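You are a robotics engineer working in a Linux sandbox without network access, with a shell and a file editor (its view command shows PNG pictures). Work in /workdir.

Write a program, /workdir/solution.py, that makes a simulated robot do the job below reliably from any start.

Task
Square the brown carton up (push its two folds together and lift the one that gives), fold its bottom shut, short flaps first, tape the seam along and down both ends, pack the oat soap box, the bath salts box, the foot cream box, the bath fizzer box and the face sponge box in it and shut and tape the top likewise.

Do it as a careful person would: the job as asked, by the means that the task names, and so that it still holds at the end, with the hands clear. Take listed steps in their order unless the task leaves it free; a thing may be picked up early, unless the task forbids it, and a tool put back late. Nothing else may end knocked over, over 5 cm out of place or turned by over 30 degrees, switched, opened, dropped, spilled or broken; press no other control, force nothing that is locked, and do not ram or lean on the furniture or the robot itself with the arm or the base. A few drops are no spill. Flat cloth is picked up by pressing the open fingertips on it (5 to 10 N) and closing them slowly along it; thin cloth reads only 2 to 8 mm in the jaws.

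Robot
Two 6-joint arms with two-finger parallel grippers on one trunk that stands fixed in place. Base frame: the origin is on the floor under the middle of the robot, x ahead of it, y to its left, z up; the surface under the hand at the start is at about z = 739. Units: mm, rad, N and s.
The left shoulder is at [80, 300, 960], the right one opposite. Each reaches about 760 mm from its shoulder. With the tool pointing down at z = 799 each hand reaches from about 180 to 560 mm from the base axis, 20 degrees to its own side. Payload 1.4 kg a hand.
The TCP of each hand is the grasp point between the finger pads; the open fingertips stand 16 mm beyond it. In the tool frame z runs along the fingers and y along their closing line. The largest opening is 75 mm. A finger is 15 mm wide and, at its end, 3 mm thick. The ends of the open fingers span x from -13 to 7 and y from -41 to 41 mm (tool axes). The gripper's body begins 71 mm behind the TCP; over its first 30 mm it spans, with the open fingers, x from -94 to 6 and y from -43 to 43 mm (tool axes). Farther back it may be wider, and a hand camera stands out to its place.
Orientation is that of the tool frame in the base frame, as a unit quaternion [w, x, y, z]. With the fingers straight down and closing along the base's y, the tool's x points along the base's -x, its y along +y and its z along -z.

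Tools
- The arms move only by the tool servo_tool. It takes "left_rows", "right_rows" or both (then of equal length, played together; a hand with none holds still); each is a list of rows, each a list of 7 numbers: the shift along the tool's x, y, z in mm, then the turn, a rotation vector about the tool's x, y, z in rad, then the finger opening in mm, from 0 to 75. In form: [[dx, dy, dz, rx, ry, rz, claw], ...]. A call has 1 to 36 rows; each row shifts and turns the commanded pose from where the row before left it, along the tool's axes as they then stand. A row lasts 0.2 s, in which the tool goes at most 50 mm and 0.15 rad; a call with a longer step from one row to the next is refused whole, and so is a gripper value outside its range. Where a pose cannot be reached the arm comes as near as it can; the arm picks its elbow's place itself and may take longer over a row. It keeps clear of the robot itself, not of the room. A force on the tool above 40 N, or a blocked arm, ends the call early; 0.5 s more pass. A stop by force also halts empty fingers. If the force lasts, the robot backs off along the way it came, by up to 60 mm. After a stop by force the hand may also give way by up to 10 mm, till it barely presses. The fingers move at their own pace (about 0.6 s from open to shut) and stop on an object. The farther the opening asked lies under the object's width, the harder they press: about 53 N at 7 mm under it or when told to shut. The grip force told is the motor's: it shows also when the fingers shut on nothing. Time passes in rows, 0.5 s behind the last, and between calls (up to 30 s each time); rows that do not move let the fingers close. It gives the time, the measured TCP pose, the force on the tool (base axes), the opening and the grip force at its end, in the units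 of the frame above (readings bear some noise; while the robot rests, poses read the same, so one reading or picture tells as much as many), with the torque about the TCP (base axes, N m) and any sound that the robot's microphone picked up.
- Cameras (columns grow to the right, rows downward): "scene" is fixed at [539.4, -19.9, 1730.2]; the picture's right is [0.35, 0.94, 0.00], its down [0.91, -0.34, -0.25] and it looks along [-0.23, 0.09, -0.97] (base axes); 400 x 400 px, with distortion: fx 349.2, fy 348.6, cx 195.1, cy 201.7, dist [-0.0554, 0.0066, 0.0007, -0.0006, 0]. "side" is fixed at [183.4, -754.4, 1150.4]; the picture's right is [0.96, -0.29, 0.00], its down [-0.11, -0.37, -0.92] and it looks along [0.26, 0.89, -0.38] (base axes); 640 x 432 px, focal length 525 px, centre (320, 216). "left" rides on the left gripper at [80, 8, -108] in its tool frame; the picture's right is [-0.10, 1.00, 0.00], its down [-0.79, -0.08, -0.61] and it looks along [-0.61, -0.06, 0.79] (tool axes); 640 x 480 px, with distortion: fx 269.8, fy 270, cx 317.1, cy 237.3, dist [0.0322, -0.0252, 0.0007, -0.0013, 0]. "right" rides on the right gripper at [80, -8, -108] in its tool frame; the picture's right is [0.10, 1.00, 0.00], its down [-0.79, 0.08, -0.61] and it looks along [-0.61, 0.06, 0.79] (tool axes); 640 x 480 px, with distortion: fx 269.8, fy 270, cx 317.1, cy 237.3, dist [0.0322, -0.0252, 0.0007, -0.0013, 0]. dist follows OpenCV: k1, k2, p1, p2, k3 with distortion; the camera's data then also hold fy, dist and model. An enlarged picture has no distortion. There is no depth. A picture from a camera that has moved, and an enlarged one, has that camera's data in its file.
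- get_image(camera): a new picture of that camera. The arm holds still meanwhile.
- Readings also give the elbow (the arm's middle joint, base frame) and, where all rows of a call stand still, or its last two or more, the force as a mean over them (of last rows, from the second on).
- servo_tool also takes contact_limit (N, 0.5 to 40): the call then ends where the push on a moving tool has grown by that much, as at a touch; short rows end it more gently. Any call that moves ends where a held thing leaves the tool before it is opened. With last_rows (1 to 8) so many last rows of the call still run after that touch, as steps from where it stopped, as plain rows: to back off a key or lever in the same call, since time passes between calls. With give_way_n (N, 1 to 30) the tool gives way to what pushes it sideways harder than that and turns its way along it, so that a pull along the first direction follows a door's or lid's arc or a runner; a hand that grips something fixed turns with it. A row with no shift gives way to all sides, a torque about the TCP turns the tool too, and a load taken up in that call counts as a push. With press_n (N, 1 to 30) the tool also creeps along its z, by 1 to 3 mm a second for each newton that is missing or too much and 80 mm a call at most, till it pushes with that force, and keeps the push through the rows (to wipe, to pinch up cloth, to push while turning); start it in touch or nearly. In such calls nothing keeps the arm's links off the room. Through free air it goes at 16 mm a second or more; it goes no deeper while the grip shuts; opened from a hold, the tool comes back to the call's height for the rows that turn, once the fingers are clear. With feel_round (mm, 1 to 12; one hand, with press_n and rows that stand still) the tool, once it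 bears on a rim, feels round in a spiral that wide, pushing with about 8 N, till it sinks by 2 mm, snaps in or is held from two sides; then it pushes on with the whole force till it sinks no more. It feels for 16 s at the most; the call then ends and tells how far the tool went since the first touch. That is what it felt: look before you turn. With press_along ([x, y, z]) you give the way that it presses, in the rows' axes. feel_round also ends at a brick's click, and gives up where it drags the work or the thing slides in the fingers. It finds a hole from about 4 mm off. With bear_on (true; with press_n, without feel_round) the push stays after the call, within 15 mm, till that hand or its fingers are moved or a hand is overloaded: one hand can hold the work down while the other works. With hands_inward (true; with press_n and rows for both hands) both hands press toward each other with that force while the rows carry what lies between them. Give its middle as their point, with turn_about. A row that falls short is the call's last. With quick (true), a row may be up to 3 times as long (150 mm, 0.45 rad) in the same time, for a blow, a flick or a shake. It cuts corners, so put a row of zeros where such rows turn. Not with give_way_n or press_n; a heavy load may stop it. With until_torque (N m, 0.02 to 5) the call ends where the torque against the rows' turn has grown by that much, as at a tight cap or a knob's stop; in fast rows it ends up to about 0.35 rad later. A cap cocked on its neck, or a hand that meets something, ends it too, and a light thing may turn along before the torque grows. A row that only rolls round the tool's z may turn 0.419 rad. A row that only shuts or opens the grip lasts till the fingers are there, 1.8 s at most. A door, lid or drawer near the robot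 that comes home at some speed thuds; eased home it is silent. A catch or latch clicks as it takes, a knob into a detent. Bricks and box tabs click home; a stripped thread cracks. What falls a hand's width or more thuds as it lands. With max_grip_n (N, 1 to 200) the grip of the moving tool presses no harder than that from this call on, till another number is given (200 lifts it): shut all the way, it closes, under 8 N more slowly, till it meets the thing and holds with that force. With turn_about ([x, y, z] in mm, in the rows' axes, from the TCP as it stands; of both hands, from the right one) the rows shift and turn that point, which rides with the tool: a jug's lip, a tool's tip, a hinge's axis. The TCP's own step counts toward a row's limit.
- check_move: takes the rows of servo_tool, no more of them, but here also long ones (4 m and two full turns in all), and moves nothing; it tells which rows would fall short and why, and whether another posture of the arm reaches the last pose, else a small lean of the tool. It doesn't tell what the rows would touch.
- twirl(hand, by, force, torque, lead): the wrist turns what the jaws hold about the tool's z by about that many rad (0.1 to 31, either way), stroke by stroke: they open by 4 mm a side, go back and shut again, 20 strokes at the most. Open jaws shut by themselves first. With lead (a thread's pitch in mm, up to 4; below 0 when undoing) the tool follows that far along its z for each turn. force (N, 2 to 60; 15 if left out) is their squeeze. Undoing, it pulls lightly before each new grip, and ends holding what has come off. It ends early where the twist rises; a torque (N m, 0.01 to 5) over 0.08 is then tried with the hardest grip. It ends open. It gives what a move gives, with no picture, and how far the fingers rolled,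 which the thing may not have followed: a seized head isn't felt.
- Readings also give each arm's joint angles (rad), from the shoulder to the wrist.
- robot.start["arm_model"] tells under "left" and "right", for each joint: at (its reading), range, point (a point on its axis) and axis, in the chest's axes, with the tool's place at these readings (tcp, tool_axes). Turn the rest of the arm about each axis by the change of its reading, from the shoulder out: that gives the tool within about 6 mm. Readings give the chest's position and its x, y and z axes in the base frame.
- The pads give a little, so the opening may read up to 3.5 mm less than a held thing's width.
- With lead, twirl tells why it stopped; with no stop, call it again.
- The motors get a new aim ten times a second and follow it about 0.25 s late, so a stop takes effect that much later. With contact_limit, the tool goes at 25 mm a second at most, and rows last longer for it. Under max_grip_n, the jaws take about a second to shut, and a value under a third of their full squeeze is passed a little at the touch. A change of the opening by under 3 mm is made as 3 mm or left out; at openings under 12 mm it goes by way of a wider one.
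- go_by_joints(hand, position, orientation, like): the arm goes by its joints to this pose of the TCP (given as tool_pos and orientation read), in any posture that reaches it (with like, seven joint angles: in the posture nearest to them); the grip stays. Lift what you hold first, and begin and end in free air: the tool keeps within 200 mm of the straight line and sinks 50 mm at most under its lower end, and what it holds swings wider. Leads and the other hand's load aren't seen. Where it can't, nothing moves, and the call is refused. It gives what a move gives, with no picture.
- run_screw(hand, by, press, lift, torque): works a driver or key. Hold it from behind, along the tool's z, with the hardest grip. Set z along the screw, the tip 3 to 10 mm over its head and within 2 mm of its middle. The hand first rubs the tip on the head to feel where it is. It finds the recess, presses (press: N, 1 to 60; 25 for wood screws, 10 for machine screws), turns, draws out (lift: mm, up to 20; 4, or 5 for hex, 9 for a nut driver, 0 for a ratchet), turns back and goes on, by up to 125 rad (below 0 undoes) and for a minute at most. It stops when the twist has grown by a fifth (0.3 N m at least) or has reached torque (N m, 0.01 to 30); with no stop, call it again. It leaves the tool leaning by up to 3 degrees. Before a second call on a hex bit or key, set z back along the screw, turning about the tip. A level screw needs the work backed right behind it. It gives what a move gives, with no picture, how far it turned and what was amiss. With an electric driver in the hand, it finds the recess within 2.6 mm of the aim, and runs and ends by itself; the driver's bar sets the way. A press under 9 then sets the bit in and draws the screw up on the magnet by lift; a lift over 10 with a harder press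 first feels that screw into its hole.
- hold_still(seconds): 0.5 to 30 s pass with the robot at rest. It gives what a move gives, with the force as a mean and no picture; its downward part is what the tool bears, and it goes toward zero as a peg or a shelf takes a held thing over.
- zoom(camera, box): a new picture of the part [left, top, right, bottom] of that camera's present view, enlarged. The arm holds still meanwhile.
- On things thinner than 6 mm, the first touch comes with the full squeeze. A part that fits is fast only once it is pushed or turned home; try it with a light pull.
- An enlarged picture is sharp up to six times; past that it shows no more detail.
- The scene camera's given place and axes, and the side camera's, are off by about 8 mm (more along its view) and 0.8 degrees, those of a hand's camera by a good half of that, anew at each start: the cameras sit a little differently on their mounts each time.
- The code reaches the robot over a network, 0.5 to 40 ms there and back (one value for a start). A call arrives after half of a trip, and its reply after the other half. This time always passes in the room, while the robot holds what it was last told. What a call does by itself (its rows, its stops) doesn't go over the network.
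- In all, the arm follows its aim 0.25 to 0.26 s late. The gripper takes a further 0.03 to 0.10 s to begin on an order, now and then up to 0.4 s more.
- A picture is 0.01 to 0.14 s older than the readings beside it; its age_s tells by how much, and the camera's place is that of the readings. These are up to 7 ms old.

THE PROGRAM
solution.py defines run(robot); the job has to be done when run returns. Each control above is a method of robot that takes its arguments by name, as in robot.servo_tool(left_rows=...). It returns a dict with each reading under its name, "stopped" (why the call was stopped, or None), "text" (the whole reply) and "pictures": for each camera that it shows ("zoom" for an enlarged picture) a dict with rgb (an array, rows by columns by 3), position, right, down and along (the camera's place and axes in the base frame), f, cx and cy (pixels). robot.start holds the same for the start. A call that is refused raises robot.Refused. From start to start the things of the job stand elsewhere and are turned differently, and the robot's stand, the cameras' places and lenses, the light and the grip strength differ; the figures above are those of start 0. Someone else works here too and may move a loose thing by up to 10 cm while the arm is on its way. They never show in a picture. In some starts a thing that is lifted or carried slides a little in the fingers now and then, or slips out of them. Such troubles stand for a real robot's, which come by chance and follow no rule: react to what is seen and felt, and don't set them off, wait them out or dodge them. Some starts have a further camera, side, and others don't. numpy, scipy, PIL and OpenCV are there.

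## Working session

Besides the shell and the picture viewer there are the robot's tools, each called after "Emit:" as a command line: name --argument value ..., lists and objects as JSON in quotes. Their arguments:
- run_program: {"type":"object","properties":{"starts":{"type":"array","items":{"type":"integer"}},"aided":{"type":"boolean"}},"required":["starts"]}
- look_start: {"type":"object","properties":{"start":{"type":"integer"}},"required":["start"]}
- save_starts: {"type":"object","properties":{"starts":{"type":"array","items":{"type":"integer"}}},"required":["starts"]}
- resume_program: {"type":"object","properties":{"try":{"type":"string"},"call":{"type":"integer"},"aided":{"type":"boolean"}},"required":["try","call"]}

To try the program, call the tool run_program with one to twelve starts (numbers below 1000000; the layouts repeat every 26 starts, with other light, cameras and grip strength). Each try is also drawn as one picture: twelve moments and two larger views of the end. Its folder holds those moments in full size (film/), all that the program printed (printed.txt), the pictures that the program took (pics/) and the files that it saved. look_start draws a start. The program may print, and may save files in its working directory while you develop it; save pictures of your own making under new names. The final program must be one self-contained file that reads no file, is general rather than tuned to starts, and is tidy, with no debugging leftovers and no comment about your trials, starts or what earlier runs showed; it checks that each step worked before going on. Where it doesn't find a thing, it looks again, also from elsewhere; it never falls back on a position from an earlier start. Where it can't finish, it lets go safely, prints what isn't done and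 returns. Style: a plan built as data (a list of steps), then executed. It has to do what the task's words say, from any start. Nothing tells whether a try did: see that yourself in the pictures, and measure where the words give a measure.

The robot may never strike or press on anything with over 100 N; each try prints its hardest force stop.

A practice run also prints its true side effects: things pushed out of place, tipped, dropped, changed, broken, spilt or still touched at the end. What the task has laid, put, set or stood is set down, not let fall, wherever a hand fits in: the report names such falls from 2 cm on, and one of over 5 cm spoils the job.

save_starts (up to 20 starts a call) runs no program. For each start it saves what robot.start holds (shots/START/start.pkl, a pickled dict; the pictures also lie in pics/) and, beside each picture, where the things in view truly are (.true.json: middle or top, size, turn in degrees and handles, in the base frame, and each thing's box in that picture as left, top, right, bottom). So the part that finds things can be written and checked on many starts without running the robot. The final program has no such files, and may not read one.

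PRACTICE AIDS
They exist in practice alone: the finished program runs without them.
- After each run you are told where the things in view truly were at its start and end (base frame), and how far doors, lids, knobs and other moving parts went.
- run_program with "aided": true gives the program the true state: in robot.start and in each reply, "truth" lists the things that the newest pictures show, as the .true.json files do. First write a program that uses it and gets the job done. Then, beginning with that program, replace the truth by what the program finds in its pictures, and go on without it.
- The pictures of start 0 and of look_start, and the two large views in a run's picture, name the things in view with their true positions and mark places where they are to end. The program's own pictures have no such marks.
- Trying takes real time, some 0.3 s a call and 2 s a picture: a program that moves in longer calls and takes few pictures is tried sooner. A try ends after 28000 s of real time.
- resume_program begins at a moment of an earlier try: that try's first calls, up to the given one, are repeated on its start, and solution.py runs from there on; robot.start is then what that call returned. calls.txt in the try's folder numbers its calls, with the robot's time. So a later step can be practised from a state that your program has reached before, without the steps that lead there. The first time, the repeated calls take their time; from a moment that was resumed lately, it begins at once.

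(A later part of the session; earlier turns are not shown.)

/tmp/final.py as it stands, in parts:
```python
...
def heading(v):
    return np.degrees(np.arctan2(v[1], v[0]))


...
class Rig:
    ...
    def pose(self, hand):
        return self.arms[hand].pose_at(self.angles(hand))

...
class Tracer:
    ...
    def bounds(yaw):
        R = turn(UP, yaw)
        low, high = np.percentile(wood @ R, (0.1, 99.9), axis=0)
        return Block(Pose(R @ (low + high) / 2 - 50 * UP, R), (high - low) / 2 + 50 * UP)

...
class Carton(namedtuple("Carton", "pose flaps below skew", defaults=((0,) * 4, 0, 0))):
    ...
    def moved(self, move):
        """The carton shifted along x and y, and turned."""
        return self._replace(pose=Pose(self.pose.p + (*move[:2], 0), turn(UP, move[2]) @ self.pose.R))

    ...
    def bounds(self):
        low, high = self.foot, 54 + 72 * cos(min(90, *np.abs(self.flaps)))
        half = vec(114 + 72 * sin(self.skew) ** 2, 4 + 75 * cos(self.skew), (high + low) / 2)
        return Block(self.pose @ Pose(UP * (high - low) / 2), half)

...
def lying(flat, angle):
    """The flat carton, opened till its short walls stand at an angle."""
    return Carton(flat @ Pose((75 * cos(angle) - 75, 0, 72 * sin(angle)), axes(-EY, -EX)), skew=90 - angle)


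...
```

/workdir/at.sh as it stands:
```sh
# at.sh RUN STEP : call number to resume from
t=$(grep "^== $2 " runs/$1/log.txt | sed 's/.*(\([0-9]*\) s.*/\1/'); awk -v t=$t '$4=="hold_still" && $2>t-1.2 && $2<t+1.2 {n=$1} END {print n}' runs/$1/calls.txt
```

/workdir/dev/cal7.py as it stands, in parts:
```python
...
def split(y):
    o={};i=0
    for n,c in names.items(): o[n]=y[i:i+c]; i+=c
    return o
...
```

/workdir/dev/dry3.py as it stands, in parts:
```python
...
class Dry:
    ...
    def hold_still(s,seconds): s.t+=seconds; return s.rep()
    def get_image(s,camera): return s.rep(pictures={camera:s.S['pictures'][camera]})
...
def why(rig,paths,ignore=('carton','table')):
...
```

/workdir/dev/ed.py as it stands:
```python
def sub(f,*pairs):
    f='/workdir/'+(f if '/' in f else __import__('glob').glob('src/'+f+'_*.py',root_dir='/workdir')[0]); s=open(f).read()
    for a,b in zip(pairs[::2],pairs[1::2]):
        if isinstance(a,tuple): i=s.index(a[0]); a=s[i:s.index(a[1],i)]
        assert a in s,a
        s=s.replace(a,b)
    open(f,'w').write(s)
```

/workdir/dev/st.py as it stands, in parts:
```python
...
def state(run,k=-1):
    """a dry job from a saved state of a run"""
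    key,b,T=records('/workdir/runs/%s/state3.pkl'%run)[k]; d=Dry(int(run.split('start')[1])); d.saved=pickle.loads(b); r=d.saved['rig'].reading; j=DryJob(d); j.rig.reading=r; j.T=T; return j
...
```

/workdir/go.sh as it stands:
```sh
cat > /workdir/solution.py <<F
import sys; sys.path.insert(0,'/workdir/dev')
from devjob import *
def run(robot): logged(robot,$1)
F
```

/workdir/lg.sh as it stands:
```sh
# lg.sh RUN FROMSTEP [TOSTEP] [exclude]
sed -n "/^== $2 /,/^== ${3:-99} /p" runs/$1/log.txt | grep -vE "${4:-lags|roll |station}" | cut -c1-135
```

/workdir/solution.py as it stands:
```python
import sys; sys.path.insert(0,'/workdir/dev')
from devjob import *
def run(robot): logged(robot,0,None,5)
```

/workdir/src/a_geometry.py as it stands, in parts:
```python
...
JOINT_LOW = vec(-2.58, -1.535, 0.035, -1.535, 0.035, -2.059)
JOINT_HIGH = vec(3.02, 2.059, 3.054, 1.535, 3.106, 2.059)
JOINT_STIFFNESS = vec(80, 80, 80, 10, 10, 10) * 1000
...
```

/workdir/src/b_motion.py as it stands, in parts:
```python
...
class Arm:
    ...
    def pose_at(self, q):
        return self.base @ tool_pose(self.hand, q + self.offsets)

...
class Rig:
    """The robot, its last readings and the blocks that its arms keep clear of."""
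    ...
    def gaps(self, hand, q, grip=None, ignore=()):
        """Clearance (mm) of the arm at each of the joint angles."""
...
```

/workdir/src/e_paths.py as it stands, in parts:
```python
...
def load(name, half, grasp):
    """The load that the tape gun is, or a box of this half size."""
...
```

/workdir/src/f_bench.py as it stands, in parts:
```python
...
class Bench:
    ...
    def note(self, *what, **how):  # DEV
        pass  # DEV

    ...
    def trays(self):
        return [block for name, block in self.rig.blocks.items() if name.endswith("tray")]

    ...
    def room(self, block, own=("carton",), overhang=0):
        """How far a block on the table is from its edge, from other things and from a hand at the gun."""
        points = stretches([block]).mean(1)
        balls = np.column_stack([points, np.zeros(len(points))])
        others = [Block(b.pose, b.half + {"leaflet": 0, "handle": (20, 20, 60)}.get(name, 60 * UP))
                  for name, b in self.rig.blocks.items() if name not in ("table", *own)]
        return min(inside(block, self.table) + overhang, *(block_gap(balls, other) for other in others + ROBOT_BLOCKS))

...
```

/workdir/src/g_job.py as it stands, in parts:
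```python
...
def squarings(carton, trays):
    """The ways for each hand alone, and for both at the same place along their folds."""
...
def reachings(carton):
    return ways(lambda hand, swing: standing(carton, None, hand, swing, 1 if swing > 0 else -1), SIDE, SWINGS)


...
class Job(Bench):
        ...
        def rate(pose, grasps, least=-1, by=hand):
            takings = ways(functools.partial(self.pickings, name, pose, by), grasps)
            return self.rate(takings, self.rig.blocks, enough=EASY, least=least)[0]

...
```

```bash
cd /workdir; sh lg.sh 104_start52 1 2 "lags|tips" | head -24; echo; sh lg.sh 104_start54 6 7 "lags|NOTHING" | head -32
```

```text
== 1 push the carton's folds (108 s, #41)
  station -0.09 (469 -59.9 107 162) 
  slide 0.13 (469,-79/107 [140.  -3.   0.] ((10 0 0) (10 0 75))) 
   saw carton 464,-80 az103 sk90.0 f0,0,0,0 q67 | err 2,0,0 a-0.5 sk88.0 f0,0,0,0
  station -0.05 (464 -60.2 107 28) 
  slide 0.17 (464,-70/107 [140.  -3.   0.] ((10 0 0) (10 0 75))) 
   saw carton 465,-69 az107 sk90.0 f0,0,0,0 q67 | err 3,1,0 a-1.3 sk88.0 f0,0,0,0
  station -0.06 (465 -69.5 108 0) 
  squaring -0.06 ((0 42 0.2) (0 30 0.2)) 
  slipped  (0 14) 
#80 slipped L e[ 14 -26   8] F[-1  1  0] w0 R e[-1  0  1] F[ 4 -4  4] w14 c[462 -71 748] az109 w0 th2.0 
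push the carton's folds together and lift the one that gives: a fingertip has slipped over its fold
#81 L e[ 14 -26   8] F[-1  1  0] w0 R e[-1  0  1] F[ 4 -4  4] w14 c[462 -71 748] az109 w0 th2.0 
   saw carton 464,-69 az107 sk90.0 f0,0,0,0 q34,63,35,32,28,25 | err 2,2,1 a-1.0 sk88.0 f0,0,0,0
  station -0.05 (464 -69 108 0) 
  squaring -0.05 ((0 42 0.2) (0 30 0.2)) 
  slipped  (0 13) 
#98 slipped L e[ 14 -25  12] F[0 0 2] w0 R e[-1  0  1] F[ 1 -1  3] w13 c[462 -71 748] az109 w0 th2.0 
push the carton's folds together and lift the one that gives: a fingertip has slipped over its fold
#99 L e[ 14 -25  12] F[0 0 2] w0 R e[-1  0  1] F[ 1 -1  3] w13 c[462 -71 748] az109 w0 th2.0 
   saw carton 464,-69 az108 sk90.0 f0,0,0,0 q33,63,36,31,29,27 | err 2,2,1 a-0.9 sk88.0 f0,0,0,0
  station -0.05 (464 -68.8 108 0) 
  squaring -0.05 ((0 42 0.2) (0 30 0.2)) 
  slipped  (0 10.8) 

== 6 tape the bottom seam (600 s, #234)
  station 0.24 (469 -158 138 0) 
  steadying the carton 0.34 ([-0.6  0.6 -0.5] 50) 
  relay 0.23 (0.1 423,-665/-101 [ 0.5  0.  -0.9]) 
   saw tape gun 630,-592 az-15 | err 4,-1,1 a-0.3
   saw tape gun 630,-593 az-15 | err 4,-1,1 a-0.4
  grip  ([ 4.  0. -3.] 21.8 58) 
  load  (0 0 0 0) 
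  load  (0 0 0 0) 
   saw tape gun 415,-679 az-102 | err -1,-13,5 a0.0
   saw tape gun 422,-664 az-102 | err 3,3,5 a1.0
   saw tape gun 423,-665 az-101 | err 3,3,5 a1.1
  grip  ([ 2.  2. -3.] 21.8 58.1) 
  load  (2.7 1 0 1.3) 
  holding the flaps 0.24 (45) 
#265 held L e[-10   6  -6] F[-1  2 18] w49 R e[-6 -3 13] F[ 0  0 -4] w22 c[ 471 -156  866] az138 w-89 th88.9 kb90 fb90 lb90 rb90
  load  (-0.3 1 0 -0.2) 
  roll  (-123,2,-49R -123,2,-40 -122,0,-23R -122,0,-7R -127,-1,-1 -133,-4,1) 
  load  (0.1 0.9 0 0.2) 
  roll  (-100,3,13R -95,-1,13 -71,-2,13R -50,0,13R -28,1,13R -10,0,12R -2,-2,19 -4,0,29) 
  load  (0.1 0.9 0 0.2) 
  roll  (-16,2,13R -9,-2,13R 14,-1,12R 35,1,12R 51,1,12R 68,2,12R 84,1,12R 103,1,12R 105,-6,17 105,-3,28) 
  load  (-0.2 1.4 0 -0.2) 
  roll  (121,5,-9R 121,1,-21R 121,0,-35 121,1,-48R 129,-1,-56 137,-1,-52) 
  >> heard: snap
  cut  (snap) 
#315 cut L e[-4  1 -4] F[ 1 -1 16] w0 R e[ 0  5 -3] F[ 0 -2 -5] w22 c[ 469 -158  866] az138 w-89 th89.0 kb90 fb90 lb90 rb90
  >> right hand out of reach, approached as far as the arm can: row 27 (row 27: joint 6 at its end (1 is at the shoulder); short by 12.
  >> right hand out of reach, approached as far as the arm can: row 6 (row 6: joint 4 at its end (1 is at the shoulder); short by 15.0 
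  load  (0 0 0 0) 
tape the bottom seam along and down both ends: the tape gun has slipped from the fingers
  tips [ 461.7 -175.8   94.4] [-250.3  215.7 -121.5] [653, 547, 254]
```

```bash
cd /workdir && sh lg.sh 104_start54 6 7 "lags|NOTHING" | sed -n 33,38p; sed -n 313,326p runs/104_start54/calls.txt | cut -c1-200; ls runs/104_start54/pics | grep png | awk -F_ '$1>395 && $1<440' | tr '\n' ' '; ls runs/104_start54/film
```

```text
#324 L e[-2 -2  1] F[0 1 1] w0 R e[18 -3 24] F[1 0 2] w0 c[ 628 -399  866] az-29 w-89 th88.9 kb90 fb90 lb90 ft1
tape the bottom seam along and down both ends: the carton is not to be seen
  tips [193.4  55.9 102.5] [ 88.9 233.5 108.5] [651, 639]
#360 L e[-1 -1  1] F[-1  0  0] w74 R e[ 2  7 -4] F[0 1 0] w74 c[ 711 -425  866] az149 w-89 th88.9 lb90
tape the bottom seam along and down both ends: the carton is not to be seen
  tips [194.3  60.1 105.4] [ 89.  232.8 107.1] [651, 639]
313 719.0 s servo_tool
314 720.2 s servo_tool
315 722.1 s servo_tool
316 722.1 s get_image
317 724.5 s servo_tool
318 728.2 s servo_tool
319 735.0 s servo_tool
320 736.7 s servo_tool
321 741.8 s servo_tool
322 743.5 s go_by_joints
323 743.5 s get_image
324 744.9 s servo_tool
325 744.9 s zoom
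326 744.9 s get_image
396_right.png 398_right.png 399_zoom.png 400_zoom.png 401_scene.png 402_zoom.png 403_left.png 404_right.png 409_zoom.png 410_left.png 411_right.png 413_right.png 415_right.png 416_zoom.png 420_zoom.png 421_left.png 422_right.png 424_right.png 426_right.png 427_zoom.png 429_zoom.png 430_left.png 431_right.png 434_right.png 436_right.png 437_zoom.png 438_zoom.png 439_scene.png 00_0s.png
01_59s.png
02_124s.png
03_189s.png
04_306s.png
05_442s.png
06_561s.png
07_722s.png
08_843s.png
09_1016s.png
10_1153s.png
11_1292s.png
```

```bash
cd /workdir && ls runs/104_start54/pics | grep png | awk -F_ '$1>305 && $1<335' | tr '\n' ' '; python3 - <<'E'
import json,glob
for f in sorted(glob.glob('runs/104_start54/pics/3[0-3]*.json')):
    d=json.load(open(f)); print(f[-16:], d.get('clock') or d.get('time') or list(d)[:0],end='; ')
E
```

```text
313_right.png 327_right.png s/301_scene.json []; s/303_right.json []; s/313_right.json []; s/327_right.json []; 
```

```bash
cd /workdir && ls runs/104_start54/pics | grep png | awk -F_ '$1>326 && $1<372' | tr '\n' ' '; cat tools.py | head -20
```

```text
327_right.png 342_right.png 353_scene.png 360_right.png 362_zoom.png 363_scene.png 364_zoom.png 365_left.png 366_right.png 371_zoom.png import json,pickle,cv2,numpy as np
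def load(s): return pickle.load(open(f'/workdir/shots/{s}/start.pkl','rb'))
def truth(s):
    T={}
    for c in ['side','left','right','scene']:
        try: d=json.load(open(f'/workdir/shots/{s}/pics/000_{c}.true.json'))
        except Exception: continue
        for t in d['things']: T[t['name']]=t
    return T
def grid(ims,n,out):
    h=max(i.shape[0] for i in ims); w=max(i.shape[1] for i in ims)
    r=(len(ims)+n-1)//n
    G=np.zeros((r*h,n*w,3),np.uint8)
    for k,i in enumerate(ims): G[k//n*h:k//n*h+i.shape[0],k%n*w:k%n*w+i.shape[1]]=i
    cv2.imwrite(out,G[:,:,::-1])
def rd(p): return cv2.imread(p)[:,:,::-1].copy()
if __name__=='__main__':
    import sys
    n=int(sys.argv[1]); sc=float(sys.argv[2])
    ims=[]
```

```bash
cd /workdir && P=runs/104_start54/pics; python3 tools.py 3 0.7 $P/342_right.png runs/104_start54/film/07_722s.png $P/353_scene.png $P/360_right.png $P/362_zoom.png $P/366_right.png
```

```text
(no output)
```

View /workdir/v/a.png

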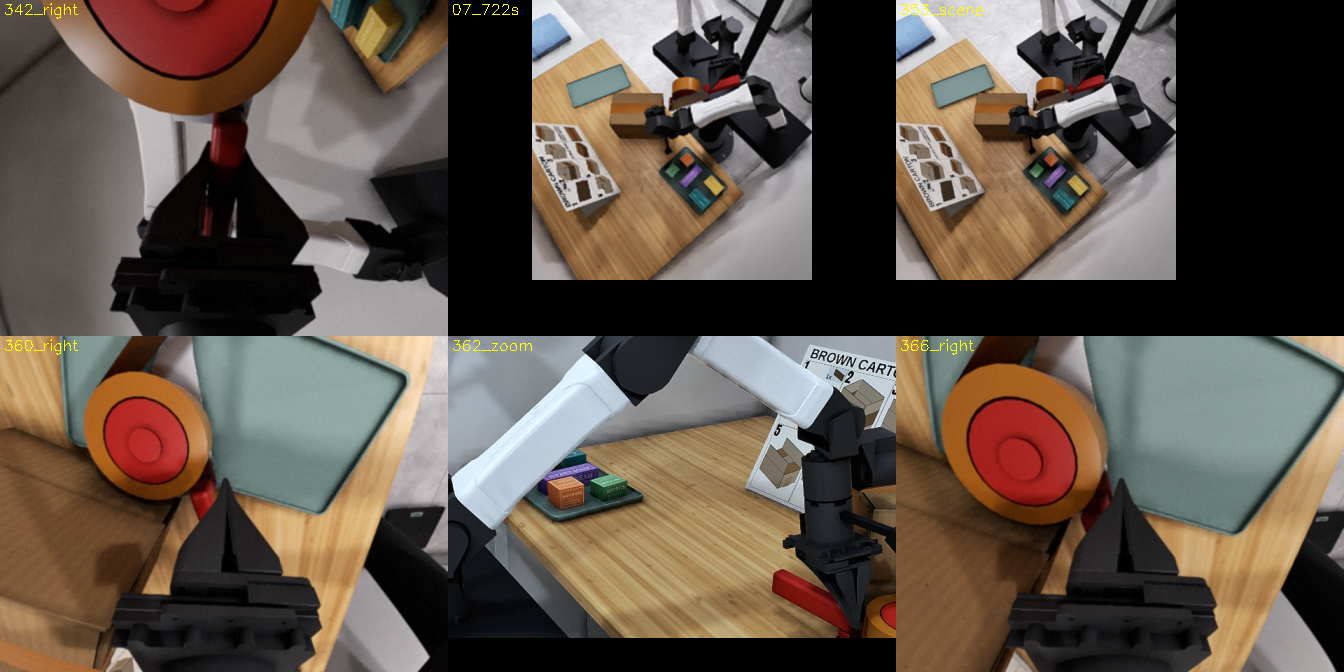

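```bash
cd /workdir && grep "out of reach" runs/104_start54/log.txt | cut -c1-600; grep -c "out of reach" runs/104*/log.txt runs/09[35]*/log.txt | tr '\n' ' '; cat dev/dbg.py | sed -n 1,60p; cat dev/st.py
```

```text
  >> right hand out of reach, approached as far as the arm can: row 27 (row 27: joint 6 at its end (1 is at the shoulder); short by 12.0 mm and 0.087 rad)
  >> right hand out of reach, approached as far as the arm can: row 6 (row 6: joint 4 at its end (1 is at the shoulder); short by 15.0 mm and 0.105 rad)
runs/104_start52/log.txt:0 runs/104_start54/log.txt:2 runs/104_start56/log.txt:0 runs/104_start58/log.txt:2 runs/104_start59/log.txt:0 runs/104_start60/log.txt:0 runs/104_start62/log.txt:0 runs/104_start68/log.txt:0 runs/104_start69/log.txt:0 runs/104_start71/log.txt:0 runs/104_start75/log.txt:1 runs/104_start76/log.txt:0 runs/093_start15/log.txt:1 runs/093_start16/log.txt:0 runs/093_start17/log.txt:0 runs/093_start18/log.txt:0 runs/093_start19/log.txt:5 runs/093_start22/log.txt:0 runs/093_start24/log.txt:0 runs/093_start29/log.txt:0 runs/093_start32/log.txt:0 runs/093_start35/log.txt:0 runs/093_start36/log.txt:0 runs/093_start38/log.txt:0 runs/095_start1/log.txt:0 runs/095_start16/log.txt:0 runs/095_start3/log.txt:0 runs/095_start5/log.txt:0 import sys,os,glob,pickle,time,copy; sys.path[:0]=['/workdir/src','/workdir/dev','/workdir']
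from c_vision import *
from lib import carton as _carton
np.set_printoptions(precision=1,suppress=True,linewidth=170)
DRY=bool(os.environ.get('DRY'))
import b_motion as _b
_new=_b.Load.__new__
_b.Load.__new__=lambda c,*a,**k:_new(c,*(a if len(a)!=4 else (('tape gun','handle')*(a[1]>3),Pose(),*a)),**k)
_b.Arm.push,_b.Arm.astray=ZERO,False
def records(f):
    out=[]
    with open(f,'rb') as h:
        while True:
            try: out.append(pickle.load(h))
            except (EOFError,pickle.UnpicklingError): return out
class Spy:
    """wraps the robot: keeps truth, reports odd texts, saves state for resuming"""
    def __init__(s,robot):
        s._r=robot; s.Refused=robot.Refused; s.T={}; s.keep=None; s.step=0; s.start=robot.start; s.n=0
        if 'left_tool_pos' not in s.start: s.start=robot.hold_still(seconds=.5)
        s._note(s.start); s.last=s.start
    def __reduce__(s): return (int,())
    def _note(s,r):
        if r.get('truth'): s.T={**s.T,**{t['name'].replace('brown carton ',''):t for t in r['truth']}}
    @staticmethod
    def key(r): return (r['clock'],*r['left_tool_pos'],*r['right_tool_pos'])
    def saved(s):
        if DRY: return s._r.saved
        key=s.key(s.start)
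        if key[0]<1: return None
        for f in sorted(glob.glob('/workdir/runs/*/state3.pkl'))[::-1]:
            K=[(k,b) for k,b,T in records(f) if -.45<=key[0]-k[0]<35 and np.abs(np.array(k[1:])-key[1:]).max()<2.0]
            if K:
                s.step=min((abs(int(t)-key[0]),int(k)) for k,t in re.findall(r'== (\d+) .*\((\d+) s',open(f.replace('state3.pkl','log.txt')).read()))[1]
                return pickle.loads(K[-1][1])
        print('no saved state')
    def save(s,now=False):
        if now and s.keep and not DRY:
            with open('state3.pkl','ab') as f: pickle.dump((s.key(s.last),pickle.dumps(s.keep()),s.T),f)
    def __getattr__(s,n):
        f=getattr(s._r,n)
        def g(**k):
            s.n+=1
            r=f(**k)
            if 'left_tool_pos' in r: s.last=r
            if n=='servo_tool':
                s.T={}
                for l in r['text'].split('\n'):
                    if l and not l.startswith(('left_','right_','clock','chest','heard: rip')) and 'joints allow' not in l and 'stops so far' not in l: print('  >>',l[:250])
            s._note(r); return r
        return g
def true_carton(T,end):
    """Carton from truth; end=-1: z toward the bottom end, +1: toward the top end"""
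    from d_find import Carton
    c,R,th,o=_carton(T); z=R[:,1]*end; x=-R[:,0]; e='bottom' if end<0 else 'top'
    names=['left','front','right','back'] if end<0 else ['left','back','right','front']
    return Carton(Pose(c,axes(z,x)),tuple(T.get('%s %s flap'%(n,e),{}).get('now',np.nan) for n in names),90*(end>0),(th-90)*end)
def st(rig,n='',hands=SIDE):
    if DRY: return
    T=rig.robot.T; o=[n]
import sys,os; os.environ['DRY']='1'; sys.path.insert(0,'/workdir/dev')
from dry3 import *
def state(run,k=-1):
    """a dry job from a saved state of a run"""
    key,b,T=records('/workdir/runs/%s/state3.pkl'%run)[k]; d=Dry(int(run.split('start')[1])); d.saved=pickle.loads(b); r=d.saved['rig'].reading; j=DryJob(d); j.rig.reading=r; j.T=T; return j
import json
from f3 import draw,crop
def view(j,run,name):
    """a calibrated view of a run's picture (only its own hand is masked)"""
    f='/workdir/runs/%s/pics/%s'%(run,name); d=json.load(open(f+'.json')); d=d.get('camera',d); d['rgb']=tools.rd(f+'.png'); c=name.split('_')[1].replace('zoom','scene'); e=j.eyes
    v=View(c,d,np.array([[0,0,-5000,1.]]))
    if c in SIDE: q=e.angles(v); v.pose=j.rig.arms[c].pose_at(q)@e.mounts[c]; v.balls=j.rig.arms[c].balls(q,70)[0]
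    v.pose=v.pose@e.slips[c]; return v.masked()
```

```bash
cd /workdir && cat > /tmp/r1.py <<'E'
import sys; sys.path.insert(0,'/workdir/dev')
from st import *
import b_motion
np.set_printoptions(precision=2)
j=state(sys.argv[1],int(sys.argv[2])); j.t0=time.time()
old=b_motion.Rig.route
def route(s,hand,goal,grip,ignore):
    w=old(s,hand,goal,grip,ignore)
    if s.arms[hand].load.weight>3:
        print('route',hand)
        for q in w: print('   ',q,s.arms[hand].pose_at(q).p.round(),s.gaps(hand,q,grip,ignore).round())
    return w
b_motion.Rig.route=route
try: j.do(int(sys.argv[2]),int(sys.argv[2])+1,tries=1)
except Stop: pass
print(JOINT_LOW,JOINT_HIGH,JOINT_STIFFNESS)
E
python3 /tmp/r1.py 104_start54 6 2>&1 | grep -vE "roll|saw|load"; python3 - <<'E'
import pickle
d=pickle.load(open('/workdir/shots/0/start.pkl','rb'))
print([j['range'] for j in d['arm_model']['right']['joints']])
E
grep -h "out of reach" runs/104*/log.txt runs/09[35]*/log.txt | sed 's/.*can: //' | cut -c1-150
```

```text
== 6 tape the bottom seam (0 s, #1)
  station 0.24 (469 -158 138 0) cpu0
  steadying the carton 0.34 ([-0.6  0.6 -0.5] 50) cpu0
  relay 0.23 (0.1 423,-665/-101 [ 0.5  0.  -0.9]) cpu0
  grip  ([-0. -0. -0.] 22 0.1) cpu0
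route right
    [-0.52  0.39  1.96  0.34  1.45 -0.24] [ 417. -499.  846.] [62.]
    [-0.51  0.55  1.6   0.52  1.8   0.58] [ 464. -550.  872.] [83.]
    [-0.25  0.89  1.12  1.15  2.11  1.51] [ 499. -465.  837.] [29.]
  grip  ([ 0.  0. -0.] 22 0.1) cpu0
  holding the flaps 0.24 (45) cpu0
route right
    [-0.24  0.9   1.1   1.19  1.72 -1.6 ] [ 497. -478.  847.] [65.]
    [-0.24  0.47  1.33  0.67  1.1  -0.91] [ 573. -384. 1004.] [70.]
    [-0.19  0.43  1.61 -0.15  0.58 -0.32] [ 598. -272. 1059.] [24.]
  cut  () cpu0
route right
    [ 1.35 -0.32  2.2  -0.16  2.2  -0.91] [ 252.   36. 1148.] [23.]
    [ 0.21  0.08  1.31  0.97  2.21 -1.23] [ 464. -346. 1191.] [94.]
    [-0.25  0.91  1.13  1.15  1.72 -1.61] [ 496. -483.  837.] [56.]
  tape  0 cpu1
[-2.58 -1.53  0.04 -1.53  0.04 -2.06] [3.02 2.06 3.05 1.53 3.11 2.06] [80000. 80000. 80000. 10000. 10000. 10000.]
row 27 (row 27: joint 6 at its end (1 is at the shoulder); short by 12.0 mm and 0.087 rad)
row 6 (row 6: joint 4 at its end (1 is at the shoulder); short by 15.0 mm and 0.105 rad)
row 10 (row 10: the arm would meet the other arm; short by 17.0 mm and 0.035 rad)
row 1 (row 1: the arm would meet the other arm; short by 7.0 mm and 0.0 rad)
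row 1 (row 1: the arm can't take that pose from this posture; short by 0.0 mm and 0.052 rad)
row 4 (row 4: the arm would meet the other arm; short by 25.0 mm and 0.07 rad)
row 4 (row 4: the arm would meet the robot's body; short by 9.0 mm and 0.017 rad)
row 1 (row 1: the arm would meet the robot's body; short by 8.0 mm and 0.0 rad)
row 17 (row 17: joint 4 at its end (1 is at the shoulder); short by 5.0 mm and 0.0 rad)
row 2 (row 2: the arm would meet the robot's body; short by 12.0 mm and 0.0 rad)
row 16 (row 16: joint 4 at its end (1 is at the shoulder); short by 13.0 mm and 0.0 rad)Traceback (most recent call last):
  File "<stdin>", line 3, in <module>
KeyError: 'joints'
```

```bash
cd /workdir && cat > peek.py <<'E'
def run(robot):
    r=robot.hold_still(seconds=.5)
    print({k:r[k] for k in r if 'joint' in k or 'tool_pos' in k or 'width' in k or 'elbow' in k})
    for c in ('scene','side','right','left'):
        try: robot.get_image(camera=c)
        except robot.Refused: pass
E
cp peek.py solution.py
```

```text
(no output)
```

Emit:
resume_program --try "104_start54" --call 320

```text
start 54: the program ran to its end; ended at 738 s after 5 calls; force stops 0; side effects: parcel gun is still touched; picture: runs/105_start54/film.png
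truly, at the start (base frame, mm): brown carton middle [474.0, -86.0, 741.0], turned -86.0 degrees; oat soap box middle [415.0, 304.0, 762.0], turned -89.0 degrees; brown carton inside top [429.0, -89.0, 818.0], turned -86.0 degrees; bath salts box middle [505.0, 306.0, 765.0], turned -84.0 degrees; foot cream box middle [465.0, 207.0, 762.0], turned -175.0 degrees; bath fizzer box middle [422.0, 125.0, 766.0], turned 179.0 degrees; face sponge box middle [512.0, 131.0, 761.0], turned -172.0 degrees; brown carton left bottom flap middle [386.0, -57.0, 748.0], turned to 0.0 degrees (shut 90.0, open 0.0); brown carton front bottom flap middle [385.0, -92.0, 741.0], turned to 0.0 degrees (shut 90.0, open 0.0); gift tray middle [464.0, 221.0, 746.0], turned -177.0 degrees; brown carton back bottom flap middle [396.0, -242.0, 750.0], turned to 0.0 degrees (shut 90.0, open 0.0); brown carton left wall middle [471.0, -51.0, 748.0], turned to 2.0 degrees (shut 90.0, open 0.0); brown carton right bottom flap middle [403.0, -277.0, 744.0], turned to -0.0 degrees (shut 90.0, open 0.0); brown carton back wall middle [485.0, -235.0, 750.0], turned to 178.0 degrees (shut 90.0, open 0.0); brown carton right wall middle [488.0, -270.0, 744.0], turned to 2.0 degrees (shut 90.0, open 0.0); brown carton left top flap middle [556.0, -44.0, 748.0], turned to 0.0 degrees (shut 90.0, open 0.0)
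truly, at the end (base frame, mm): brown carton middle [417.0, -215.0, 866.0], turned -42.0 degrees; oat soap box middle [415.0, 304.0, 762.0], turned -89.0 degrees; brown carton inside top [468.0, -158.0, 910.0], turned -42.0 degrees; bath salts box middle [505.0, 306.0, 765.0], turned -84.0 degrees; foot cream box middle [465.0, 207.0, 762.0], turned -175.0 degrees; bath fizzer box middle [427.0, 138.0, 766.0], turned -178.0 degrees; face sponge box middle [512.0, 131.0, 761.0], turned -172.0 degrees; red tape gun middle [278.0, -330.0, 1404.0], turned -69.0 degrees; gift tray middle [464.0, 221.0, 746.0], turned -177.0 degrees; brown carton left wall middle [386.0, -84.0, 866.0], turned to 89.0 degrees (shut 90.0, open 0.0); brown carton left bottom flap middle [414.0, -110.0, 913.0], turned to 90.0 degrees (shut 90.0, open 0.0)
truly, parts that move: brown carton left bottom flap turns from 90 (shut) to 0 (open) degrees: 0 at the start, -1 to 143 on the way, 90 at the end; brown carton front bottom flap turns from 90 (shut) to 0 (open) degrees: 0 at the start, -0.5 to 90.3 on the way, 90.3 at the end; brown carton back bottom flap turns from 90 (shut) to 0 (open) degrees: 0 at the start, -3.4 to 90.3 on the way, 90.3 at the end; brown carton left wall turns from 90 (shut) to 0 (open) degrees: 2 at the start, 2 to 135 on the way, 89 at the end; brown carton right bottom flap turns from 90 (shut) to 0 (open) degrees: -0 at the start, -0 to 145.1 on the way, 90 at the end; brown carton back wall turns from 90 (shut) to 0 (open) degrees: 178 at the start, 45 to 178 on the way, 91 at the end; brown carton right wall turns from 90 (shut) to 0 (open) degrees: 2 at the start, 2 to 135 on the way, 89 at the end; brown carton left top flap turns from 90 (shut) to 0 (open) degrees: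 0 at the start, 0 to 0 on the way, 0 at the end
{'left_tool_pos': [235.1, 279.7, 1040.1], 'left_width': 0.0, 'left_joint angles': [0.122, -0.71, 0.0, 2.098, 1.159, 1.581, 0.017], 'left_elbow': [-90.8, 318.0, 1160.1], 'right_tool_pos': [262.3, -282.5, 1381.6], 'right_width': 21.8, 'right_joint angles': [0.443, -0.286, 0.0, 0.642, 1.562, 1.74, -1.482], 'right_elbow': [11.1, -323.0, 1213.0]}
```

```bash
cd /workdir; for r in 58 75; do grep -B4 -A3 "out of reach" runs/104_start$r/log.txt | cut -c1-130; echo --; done
```

```text
  creasing a flap 0.23 (left 48 1 0) 
#788 creased L e[-2 -3  2] F[0 1 0] w3 c[410 -90 783] az67 w89 th89.7 kb90 fb90 lb90 kt-2 lt46
   saw carton 409,-89 az67 sk-0.6 f25,-1,0,0 q57 | err 0,1,2 a0.1 sk-0.3 f23,-2,0,1
  creasing a flap 0.19 (left -48 -1 0) 
  >> left hand out of reach, approached as far as the arm can: row 10 (row 10: the arm would meet the other arm; short by 17.0 mm 
  >> left hand out of reach, approached as far as the arm can: row 1 (row 1: the arm would meet the other arm; short by 7.0 mm and
#802 creased L e[-14  10  51] F[0 0 0] w0 c[410 -91 783] az67 w89 th89.7 kb90 fb90 rb90 kt-2 lt23
   saw carton 409,-90 az67 sk-0.2 f25,-1,1,0 q57 | err -1,1,2 a0.0 sk-0.3 f23,-2,0,1
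fold the short top flaps in: a flap has not been creased
--
tape the bottom seam along and down both ends: the tape does not stick
  tips [70.9  2.2 -0.6] [-15.  -12.9 226.3] [653, 534, 516]
#342 L e[-15   5  -5] F[-2  2 20] w50 R e[-4  1 -9] F[ 0  0 -5] w22 c[495  74 872] az154 w-89 th89.3 kb90 fb90 lb91 rb91
  load  (0.9 -1 0 -1.6) 
  >> right hand out of reach, approached as far as the arm can: row 1 (row 1: the arm can't take that pose from this posture; shor
   saw tape gun 726,-124 az65 | err 5,0,-13 a1.1
   saw carton 493,75 az154 sk1.6 f90,90,90,90 q65,55 | err -1,1,0 a-0.2 sk0.8 f90,90,90,90
   saw tape gun 729,-122 az65
--
```

```bash
cd /workdir && P=runs/104_start52/pics; ls $P | grep png | awk -F_ '$1>92 && $1<112' | tr '\n' ' '; grep -n "\.ease(\|\.best(\|other arm" src/*.py | cut -c1-170; cat dev/dry3.py | sed -n '/^def why/,$p' | head -30
```

```text
093_left.png 094_right.png 100_scene.png 101_zoom.png 102_scene.png 103_zoom.png 104_left.png 105_right.png src/b_motion.py:218:        if "other arm" not in ignore:
src/b_motion.py:246:            ignore = (*ignore, "other arm")
src/b_motion.py:261:            score = self.ease(paths, ignore, best[0]) if paths else least
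src/b_motion.py:330:            while len(paths[h]) < 11 and self.gaps(h, arm.solve(paths[h][-1].pose)[0], None, ["other arm"]) < 15:
src/c_vision.py:168:        paths = self.rig.best(over, zip(TURNS), least=0.05)[2]
src/f_bench.py:202:        best = self.rig.best(ways.make, ways.options, ("carton", "other arm", *ignore), **limits)
src/g_job.py:218:            if rig.ease({hand: [over, *down]}, (*rig.blocks, "other arm")) < -0.2:
def why(rig,paths,ignore=('carton','table')):
    for h,P in paths.items():
        o=[]
        for a in P:
            q,m=rig.arms[h].solve(a.pose); b=rig.arms[h].balls(q,a.grip); lim=np.minimum(q-JOINT_LOW,JOINT_HIGH-q)
            C=[(m-.05,'j%d'%lim.argmin() if lim.min()<=m else 'reach')]+[(block_gap(b[:,6:],k)[0]/25,'near%d'%i) for i,k in enumerate(a.near)]+[(block_gap(b,k)[0]/60,str(n)[:6]) for n,k in [*enumerate(ROBOT_BLOCKS),*rig.blocks.items()] if n not in ignore]
            o.append('%.2f:%s'%min(C))
        print('   ',h,*o)
```

```bash
cd /workdir && P=runs/104_start52/pics; python3 tools.py 3 0.75 $P/102_scene.png $P/103_zoom.png $P/104_left.png; cat > /tmp/r2.py <<'E'
import sys; sys.path.insert(0,'/workdir/dev')
from st import *
j=state('104_start52',1); rig=j.rig
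for n,b in rig.blocks.items(): print(n,b.pose.p.round(),round(heading(b.pose.R[:,0])),b.half.round())
for n in ('gift tray','tape tray','red tape gun'): print(n,j.T.get(n,{}).get('centre'),j.T.get(n,{}).get('yaw'))
c=j.carton; c=c.moved((465-c.pose.p[0],-69-c.pose.p[1],107-heading(c.pose.R[:,0])))
print('room',[j.room(s.bounds(),overhang=55) for s in (c,lying(c.flat,98))])
for k,w in enumerate([*squarings(c,j.trays())[:2],reachings(lying(c.flat,90))]):
    e,o,p=j.rate(w,['table']); print(e,o); why(rig,p)
E
python3 /tmp/r2.py; grep -h -m3 -E "station|squaring" runs/*_start0/log.txt runs/*_start26/log.txt 2>/dev/null | tail -8
```

```text
table [609. -62. 691.] 8 [402. 608.  50.]
leaflet [717.  18. 858.] 7 [150. 212.  28.]
wall [496. 738. 691.] 8 [1500.  200. 1500.]
tape gun [ 532. -407.  776.] -6 [87. 64. 29.]
handle [ 376. -408.  776.] -6 [63. 11. 16.]
tape tray [ 468. -400.  747.] 81 [ 85. 168.   6.]
gift tray [350. 276. 747.] 160 [ 95. 140.   6.]
oat soap box [336. 370. 764.] 69 [41. 26. 16.]
bath salts box [420. 337. 767.] 74 [45. 25. 19.]
foot cream box [346. 262. 764.] 162 [58. 18. 16.]
bath fizzer box [275. 202. 768.] 155 [25. 25. 20.]
face sponge box [362. 173. 763.] 167 [28. 22. 15.]
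carton [ 379. -100.  748.] 75 [186.   4. 126.]
gift tray [348.0, 273.0, 747.0] 161.0
tape tray [466.0, -402.0, 747.0] -99.0
red tape gun [466.0, -403.0, 776.0] -7.0
room [np.float64(6.991377620001859), np.float64(-0.9209977841402974)]
0.3469013608258496 (20, 30, 0)
    left 0.64:reach 0.36:gift t 0.53:gift t 0.52:gift t 0.35:face s
-0.06306324508498458 (0, 30, 0.2)
    right -0.02:reach -0.06:tape g -0.06:tape g 0.22:reach 0.56:reach
0.2278047721646318 ('left', 12)
    left 0.28:0 0.41:j4
  station -0.14 (470 -92.2 87 115) 
  station -0.05 (463 -99.1 83.2 0) 
  squaring -0.05 ((0 42 0.2) (0 30 0.6)) 
  station -0.08 (470 -62.1 107 162) 
  station -0.04 (436 -82.9 89.7 15) 
  station -0.04 (437 -83.1 89.7 15) 
```

View /workdir/v/a.png

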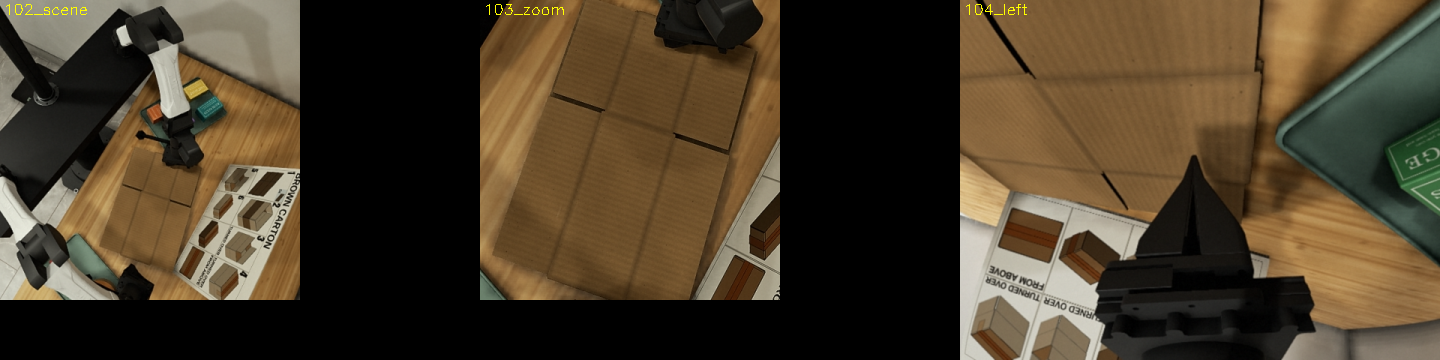

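```bash
cd /workdir && python3 - <<'E'
import sys; sys.path.insert(0,'dev')
from ed import sub
sub('g','''        if lags["right"][2] < -7:
''','''        self.note("landed", option=tuple(lags.values()), snap=self.rig.pose("left").p)  # DEV
        if lags["right"][2] < -7:
''')
E
sed -n '/^def st(/,$p' dev/dbg.py | head -30; grep -h "^  shut" runs/104*/log.txt runs/09[35]*/log.txt | cut -c9-48 | paste - - -; sh go.sh "0,-1,1"; sh at.sh 104_start52 1
```

```text
def st(rig,n='',hands=SIDE):
    if DRY: return
    T=rig.robot.T; o=[n]
    for h in hands: o.append('%s e%s F%s w%.0f'%(h[0].upper(),np.round(rig.pose(h)@rig.arms[h].load.contact-rig.arms[h].aim.pose@rig.arms[h].load.contact).astype(int),np.round(rig.force(h)).astype(int),rig.width(h)))
    try:
        c,R,th,_=_carton(T); o.append('c%s az%d w%d th%.1f'%(np.round(c).astype(int),heading(-R[:,0]),np.degrees(np.arcsin(np.clip(R[2,1],-1,1))),th))
    except Exception: pass
    o.append(' '.join('%s%d'%(''.join(x[0] for x in k.replace('back','kack').split()[:2]),round(T[k]['now'])) for k in sorted(T,key=lambda k:k.split()[::-1]) if 'flap' in k and abs(T[k]['now'])>1))
    print(*o,flush=True)
def snap(rig,n,hands=SIDE,at=None,span=450):
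    T={}
    if at is not None and 'side' in rig.cams:
        v=View('side',rig.cams['side'],None); h=min(215,span/2*v.focal[0]/norm(at-v.pose.p)); u,w=np.clip(v.pixels(at),h,v.size-h)
        rig.robot.zoom(camera='side',box=[int(u-h),int(w-h),int(u+h),int(w+h)]); T=rig.robot.T
    rig.robot.get_image(camera='scene'); st(rig,n,hands)
([ 5. -5.  2.] [ 8.  5. -3.] 362 12.9) 	([ 4. -5.  2.] [-1.  9.  1.] 362 8) 	([11. -5. -0.] [-1.  6. -0.] 360 12.8) 
([ 4. -4.  0.] [3. 6. 0.] 365 13.2) 	([10. -4.  1.] [11.  6. -2.] 365 12.2) 	([ 1. -2.  2.] [ 6.  9. -1.] 360 13) 
([ 4. -4.  1.] [11.  4.  1.] 364 10.1) 	([ 6. -4.  3.] [ 4.  9. -1.] 361 8.2) 	([ 8. -3.  2.] [ 4.  8. -2.] 362 10.4) 
([ 1. -2.  3.] [ 4. 10. -2.] 358 7.1) 	([ 6. -4.  1.] [10.  5. -1.] 366 12.6) 	([ 1. -3.  3.] [10.  4. -1.] 365 12.3) 
([ 4. -3.  2.] [14.  5.  0.] 365 13) 	([ 6. -3.  3.] [ 3.  9. -1.] 362 8.2) 	([ 1. -5.  2.] [ 9.  4. -3.] 365 12.6) 
([ 3. -2.  2.] [ 3.  9. -2.] 364 13.2) 	([10. -7. -1.] [10.  4. -3.] 360 12.4) 	([ 7. -5.  0.] [11.  5. -1.] 366 13) 
([ 4. -5.  2.] [ 8.  3. -3.] 361 9.5) 	([ 9. -9. -1.] [-2.  8. -1.] 360 13.2) 	([ 6. -8. -1.] [-2.  5. -1.] 360 7.8) 
([ 5. -1.  2.] [ 7. 11. -1.] 361 13) 	([10. -4.  3.] [ 7.  7. -2.] 365 12.9) 	
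41
```

Emit:
resume_program --try "104_start52" --call 41 --aided true

```text
start 52: the program ran to its end; ended at 151 s after 27 calls; force stops 0; side effects: none; picture: runs/106_start52/film.png
truly, at the start (base frame, mm): brown carton middle [398.0, -30.0, 742.0], turned -106.0 degrees; oat soap box middle [334.0, 368.0, 763.0], turned -111.0 degrees; brown carton inside top [355.0, -18.0, 819.0], turned -106.0 degrees; bath salts box middle [418.0, 337.0, 766.0], turned -106.0 degrees; foot cream box middle [344.0, 260.0, 763.0], turned 163.0 degrees; bath fizzer box middle [274.0, 200.0, 767.0], turned 157.0 degrees; face sponge box middle [359.0, 172.0, 762.0], turned 166.0 degrees; gift tray middle [348.0, 273.0, 747.0], turned 161.0 degrees; brown carton front bottom flap middle [313.0, -6.0, 742.0], turned to 0.0 degrees (shut 90.0, open 0.0); brown carton left bottom flap middle [326.0, 27.0, 749.0], turned to 0.0 degrees (shut 90.0, open 0.0); brown carton back bottom flap middle [272.0, -151.0, 751.0], turned to 0.0 degrees (shut 90.0, open 0.0); brown carton left wall middle [408.0, 4.0, 749.0], turned to 2.0 degrees (shut 90.0, open 0.0); brown carton right bottom flap middle [267.0, -185.0, 745.0], turned to -0.0 degrees (shut 90.0, open 0.0); brown carton back wall middle [358.0, -174.0, 751.0], turned to 178.0 degrees (shut 90.0, open 0.0); brown carton right wall middle [348.0, -208.0, 745.0], turned to 2.0 degrees (shut 90.0, open 0.0); brown carton left top flap middle [489.0, -19.0, 749.0], turned to 0.0 degrees (shut 90.0, open 0.0)
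truly, at the end (base frame, mm): brown carton middle [398.0, -30.0, 742.0], turned -106.0 degrees; oat soap box middle [334.0, 369.0, 763.0], turned -111.0 degrees; brown carton inside top [355.0, -18.0, 819.0], turned -106.0 degrees; bath salts box middle [421.0, 341.0, 766.0], turned -97.0 degrees; foot cream box middle [349.0, 231.0, 763.0], turned 163.0 degrees; bath fizzer box middle [274.0, 201.0, 767.0], turned 157.0 degrees; face sponge box middle [360.0, 173.0, 762.0], turned 166.0 degrees; brown carton left wall middle [408.0, 4.0, 749.0], turned to 2.0 degrees (shut 90.0, open 0.0); brown carton front bottom flap middle [313.0, -6.0, 742.0], turned to 0.0 degrees (shut 90.0, open 0.0); brown carton left bottom flap middle [326.0, 27.0, 749.0], turned to 0.0 degrees (shut 90.0, open 0.0); brown carton back wall middle [358.0, -174.0, 751.0], turned to 178.0 degrees (shut 90.0, open 0.0); brown carton left top flap middle [489.0, -19.0, 749.0], turned to 0.0 degrees (shut 90.0, open 0.0); brown carton front top flap middle [484.0, -54.0, 742.0], turned to 0.0 degrees (shut 90.0, open 0.0); brown carton back bottom flap middle [272.0, -151.0, 751.0], turned to 0.0 degrees (shut 90.0, open 0.0); brown carton back top flap middle [444.0, -198.0, 751.0], turned to 0.0 degrees (shut 90.0, open 0.0); brown carton right wall middle [348.0, -208.0, 745.0], turned to 2.0 degrees (shut 90.0, open 0.0)
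truly, parts that move: brown carton front bottom flap turns from 90 (shut) to 0 (open) degrees: 0 at the start, 0 to 0 on the way, 0 at the end; brown carton left bottom flap turns from 90 (shut) to 0 (open) degrees: 0 at the start, 0 to 0 on the way, 0 at the end; brown carton back bottom flap turns from 90 (shut) to 0 (open) degrees: 0 at the start, 0 to 0 on the way, 0 at the end; brown carton left wall turns from 90 (shut) to 0 (open) degrees: 2 at the start, 2 to 2 on the way, 2 at the end; brown carton right bottom flap turns from 90 (shut) to 0 (open) degrees: -0 at the start, -0 to -0 on the way, -0 at the end; brown carton back wall turns from 90 (shut) to 0 (open) degrees: 178 at the start, 178 to 178 on the way, 178 at the end; brown carton right wall turns from 90 (shut) to 0 (open) degrees: 2 at the start, 2 to 2 on the way, 2 at the end; brown carton left top flap turns from 90 (shut) to 0 (open) degrees: 0 at the start, 0 to 0 on the way, 0 at the end
[1] stopped in row 13 (left hand): the arm was blocked (forearm on somethi
[1] STOPPED
last step 1
```

```bash
cd /workdir && cut -c1-260 runs/106_start52/log.txt; ls runs/106_start52/pics | grep png | tail -8 | tr '\n' ' '; head -12 runs/106_start52/calls.txt | tr '\n' ';'; sed -n '/^class Eyes/,$p' src/c_vision.py | sed -n '/def peer/,/def overlook/p'
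```

```text
== 1 push the carton's folds (109 s, #1)
  station 0.16 (513 176 113 40) 
  slide 0.25 (513,176/113 [140.  -3.  35.] ((10 0 0) (40 0 75))) 
  lags  (-1,0/0,2 0,0/1,1 3,0/6,8 8,-1/16,16 4,0/0,10 9,11/-3,7 3,11/-2,7) 
   saw carton NOTHING 40
   saw carton NOTHING 14
  >> the left forearm leant on something, up to 30 N
  >> stopped in row 13 (left hand): the arm was blocked (forearm on something outside); the commanded pose is now the measured one
push the carton's folds together and lift the one that gives: stopped in row 13 (left hand): the arm was blocked (forearm on something outside); the commanded pose is now the measured one
  tips [ 296.2 -228.3  119.2] [-156.  -181.7  160.1] [654, 336, 201, 193]
#22 L e[0 0 0] F[ 0 -2  0] w75 R e[0 0 0] F[2 0 1] w75 c[ 378 -102  747] az74 w0 th2.0 
STOPPED
075_left.png 077_left.png 078_zoom.png 081_zoom.png 082_scene.png 083_zoom.png 084_left.png 085_right.png 1 1.1 s hold_still;2 3.8 s servo_tool;3 9.1 s servo_tool;4 9.1 s zoom;5 9.1 s zoom;6 9.1 s zoom;7 13.3 s servo_tool;8 13.3 s get_image;9 16.1 s servo_tool;10 16.1 s get_image;11 19.8 s servo_tool;12 19.8 s get_image;    def peer(self, hand, target, distance, slants=(0, 35), near=()):
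        """Point a hand's camera at a target, at a slant from the vertical within a range."""
        mount = self.mounts[hand]

        def over(R):
            sight = R @ mount.R @ unit((0, -0.35, 1))
            place = target - sight * distance - R @ mount.p
            if cos(slants[1]) <= -sight[2] <= cos(slants[0]) and place[0] > 190:
                return {hand: [Aim(Pose(place, R), 75, ZERO, near)]}

        paths = self.rig.best(over, zip(TURNS), least=0.05)[2]
        if paths:
            self.rig.travel(hand, paths[hand][0])
        else:
            self.rig.park(hand)

    def watch(self, target, span=460, hands=SIDE):
        """Views of a place from the scene camera and, from beside its sight, the empty hands."""
        way = self.scene.pose.p - target
        sight = Block(Pose(target + way / 2, axes(way, EX)), vec(span / 3, span / 3, norm(way) / 2))
        hands = [h for h in hands if not self.rig.arms[h].load.weight]
        for h in sorted(hands, key=lambda h: norm(self.rig.pose(h).p - target)):
            self.peer(h, target, span, (30, 65), [sight])
        return [self.look("scene", target, span), *map(self.look, hands)]

    def overlook(self, target):
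```

```bash
cd /workdir && python3 - <<'E'
import sys; sys.path.insert(0,'dev')
from ed import sub
sub('dev/dbg.py',"""for f in sorted(glob.glob('/workdir/runs/*/state3.pkl'))[::-1]:""","""for f in ['/workdir/runs/%s/state3.pkl'%r for r in open('/workdir/resumes.txt').read().split()[::-1][:4]]:""")
E
echo 'echo $1 >> /workdir/resumes.txt' >> at.sh; sh at.sh 104_start52 1
```

```text
41
```

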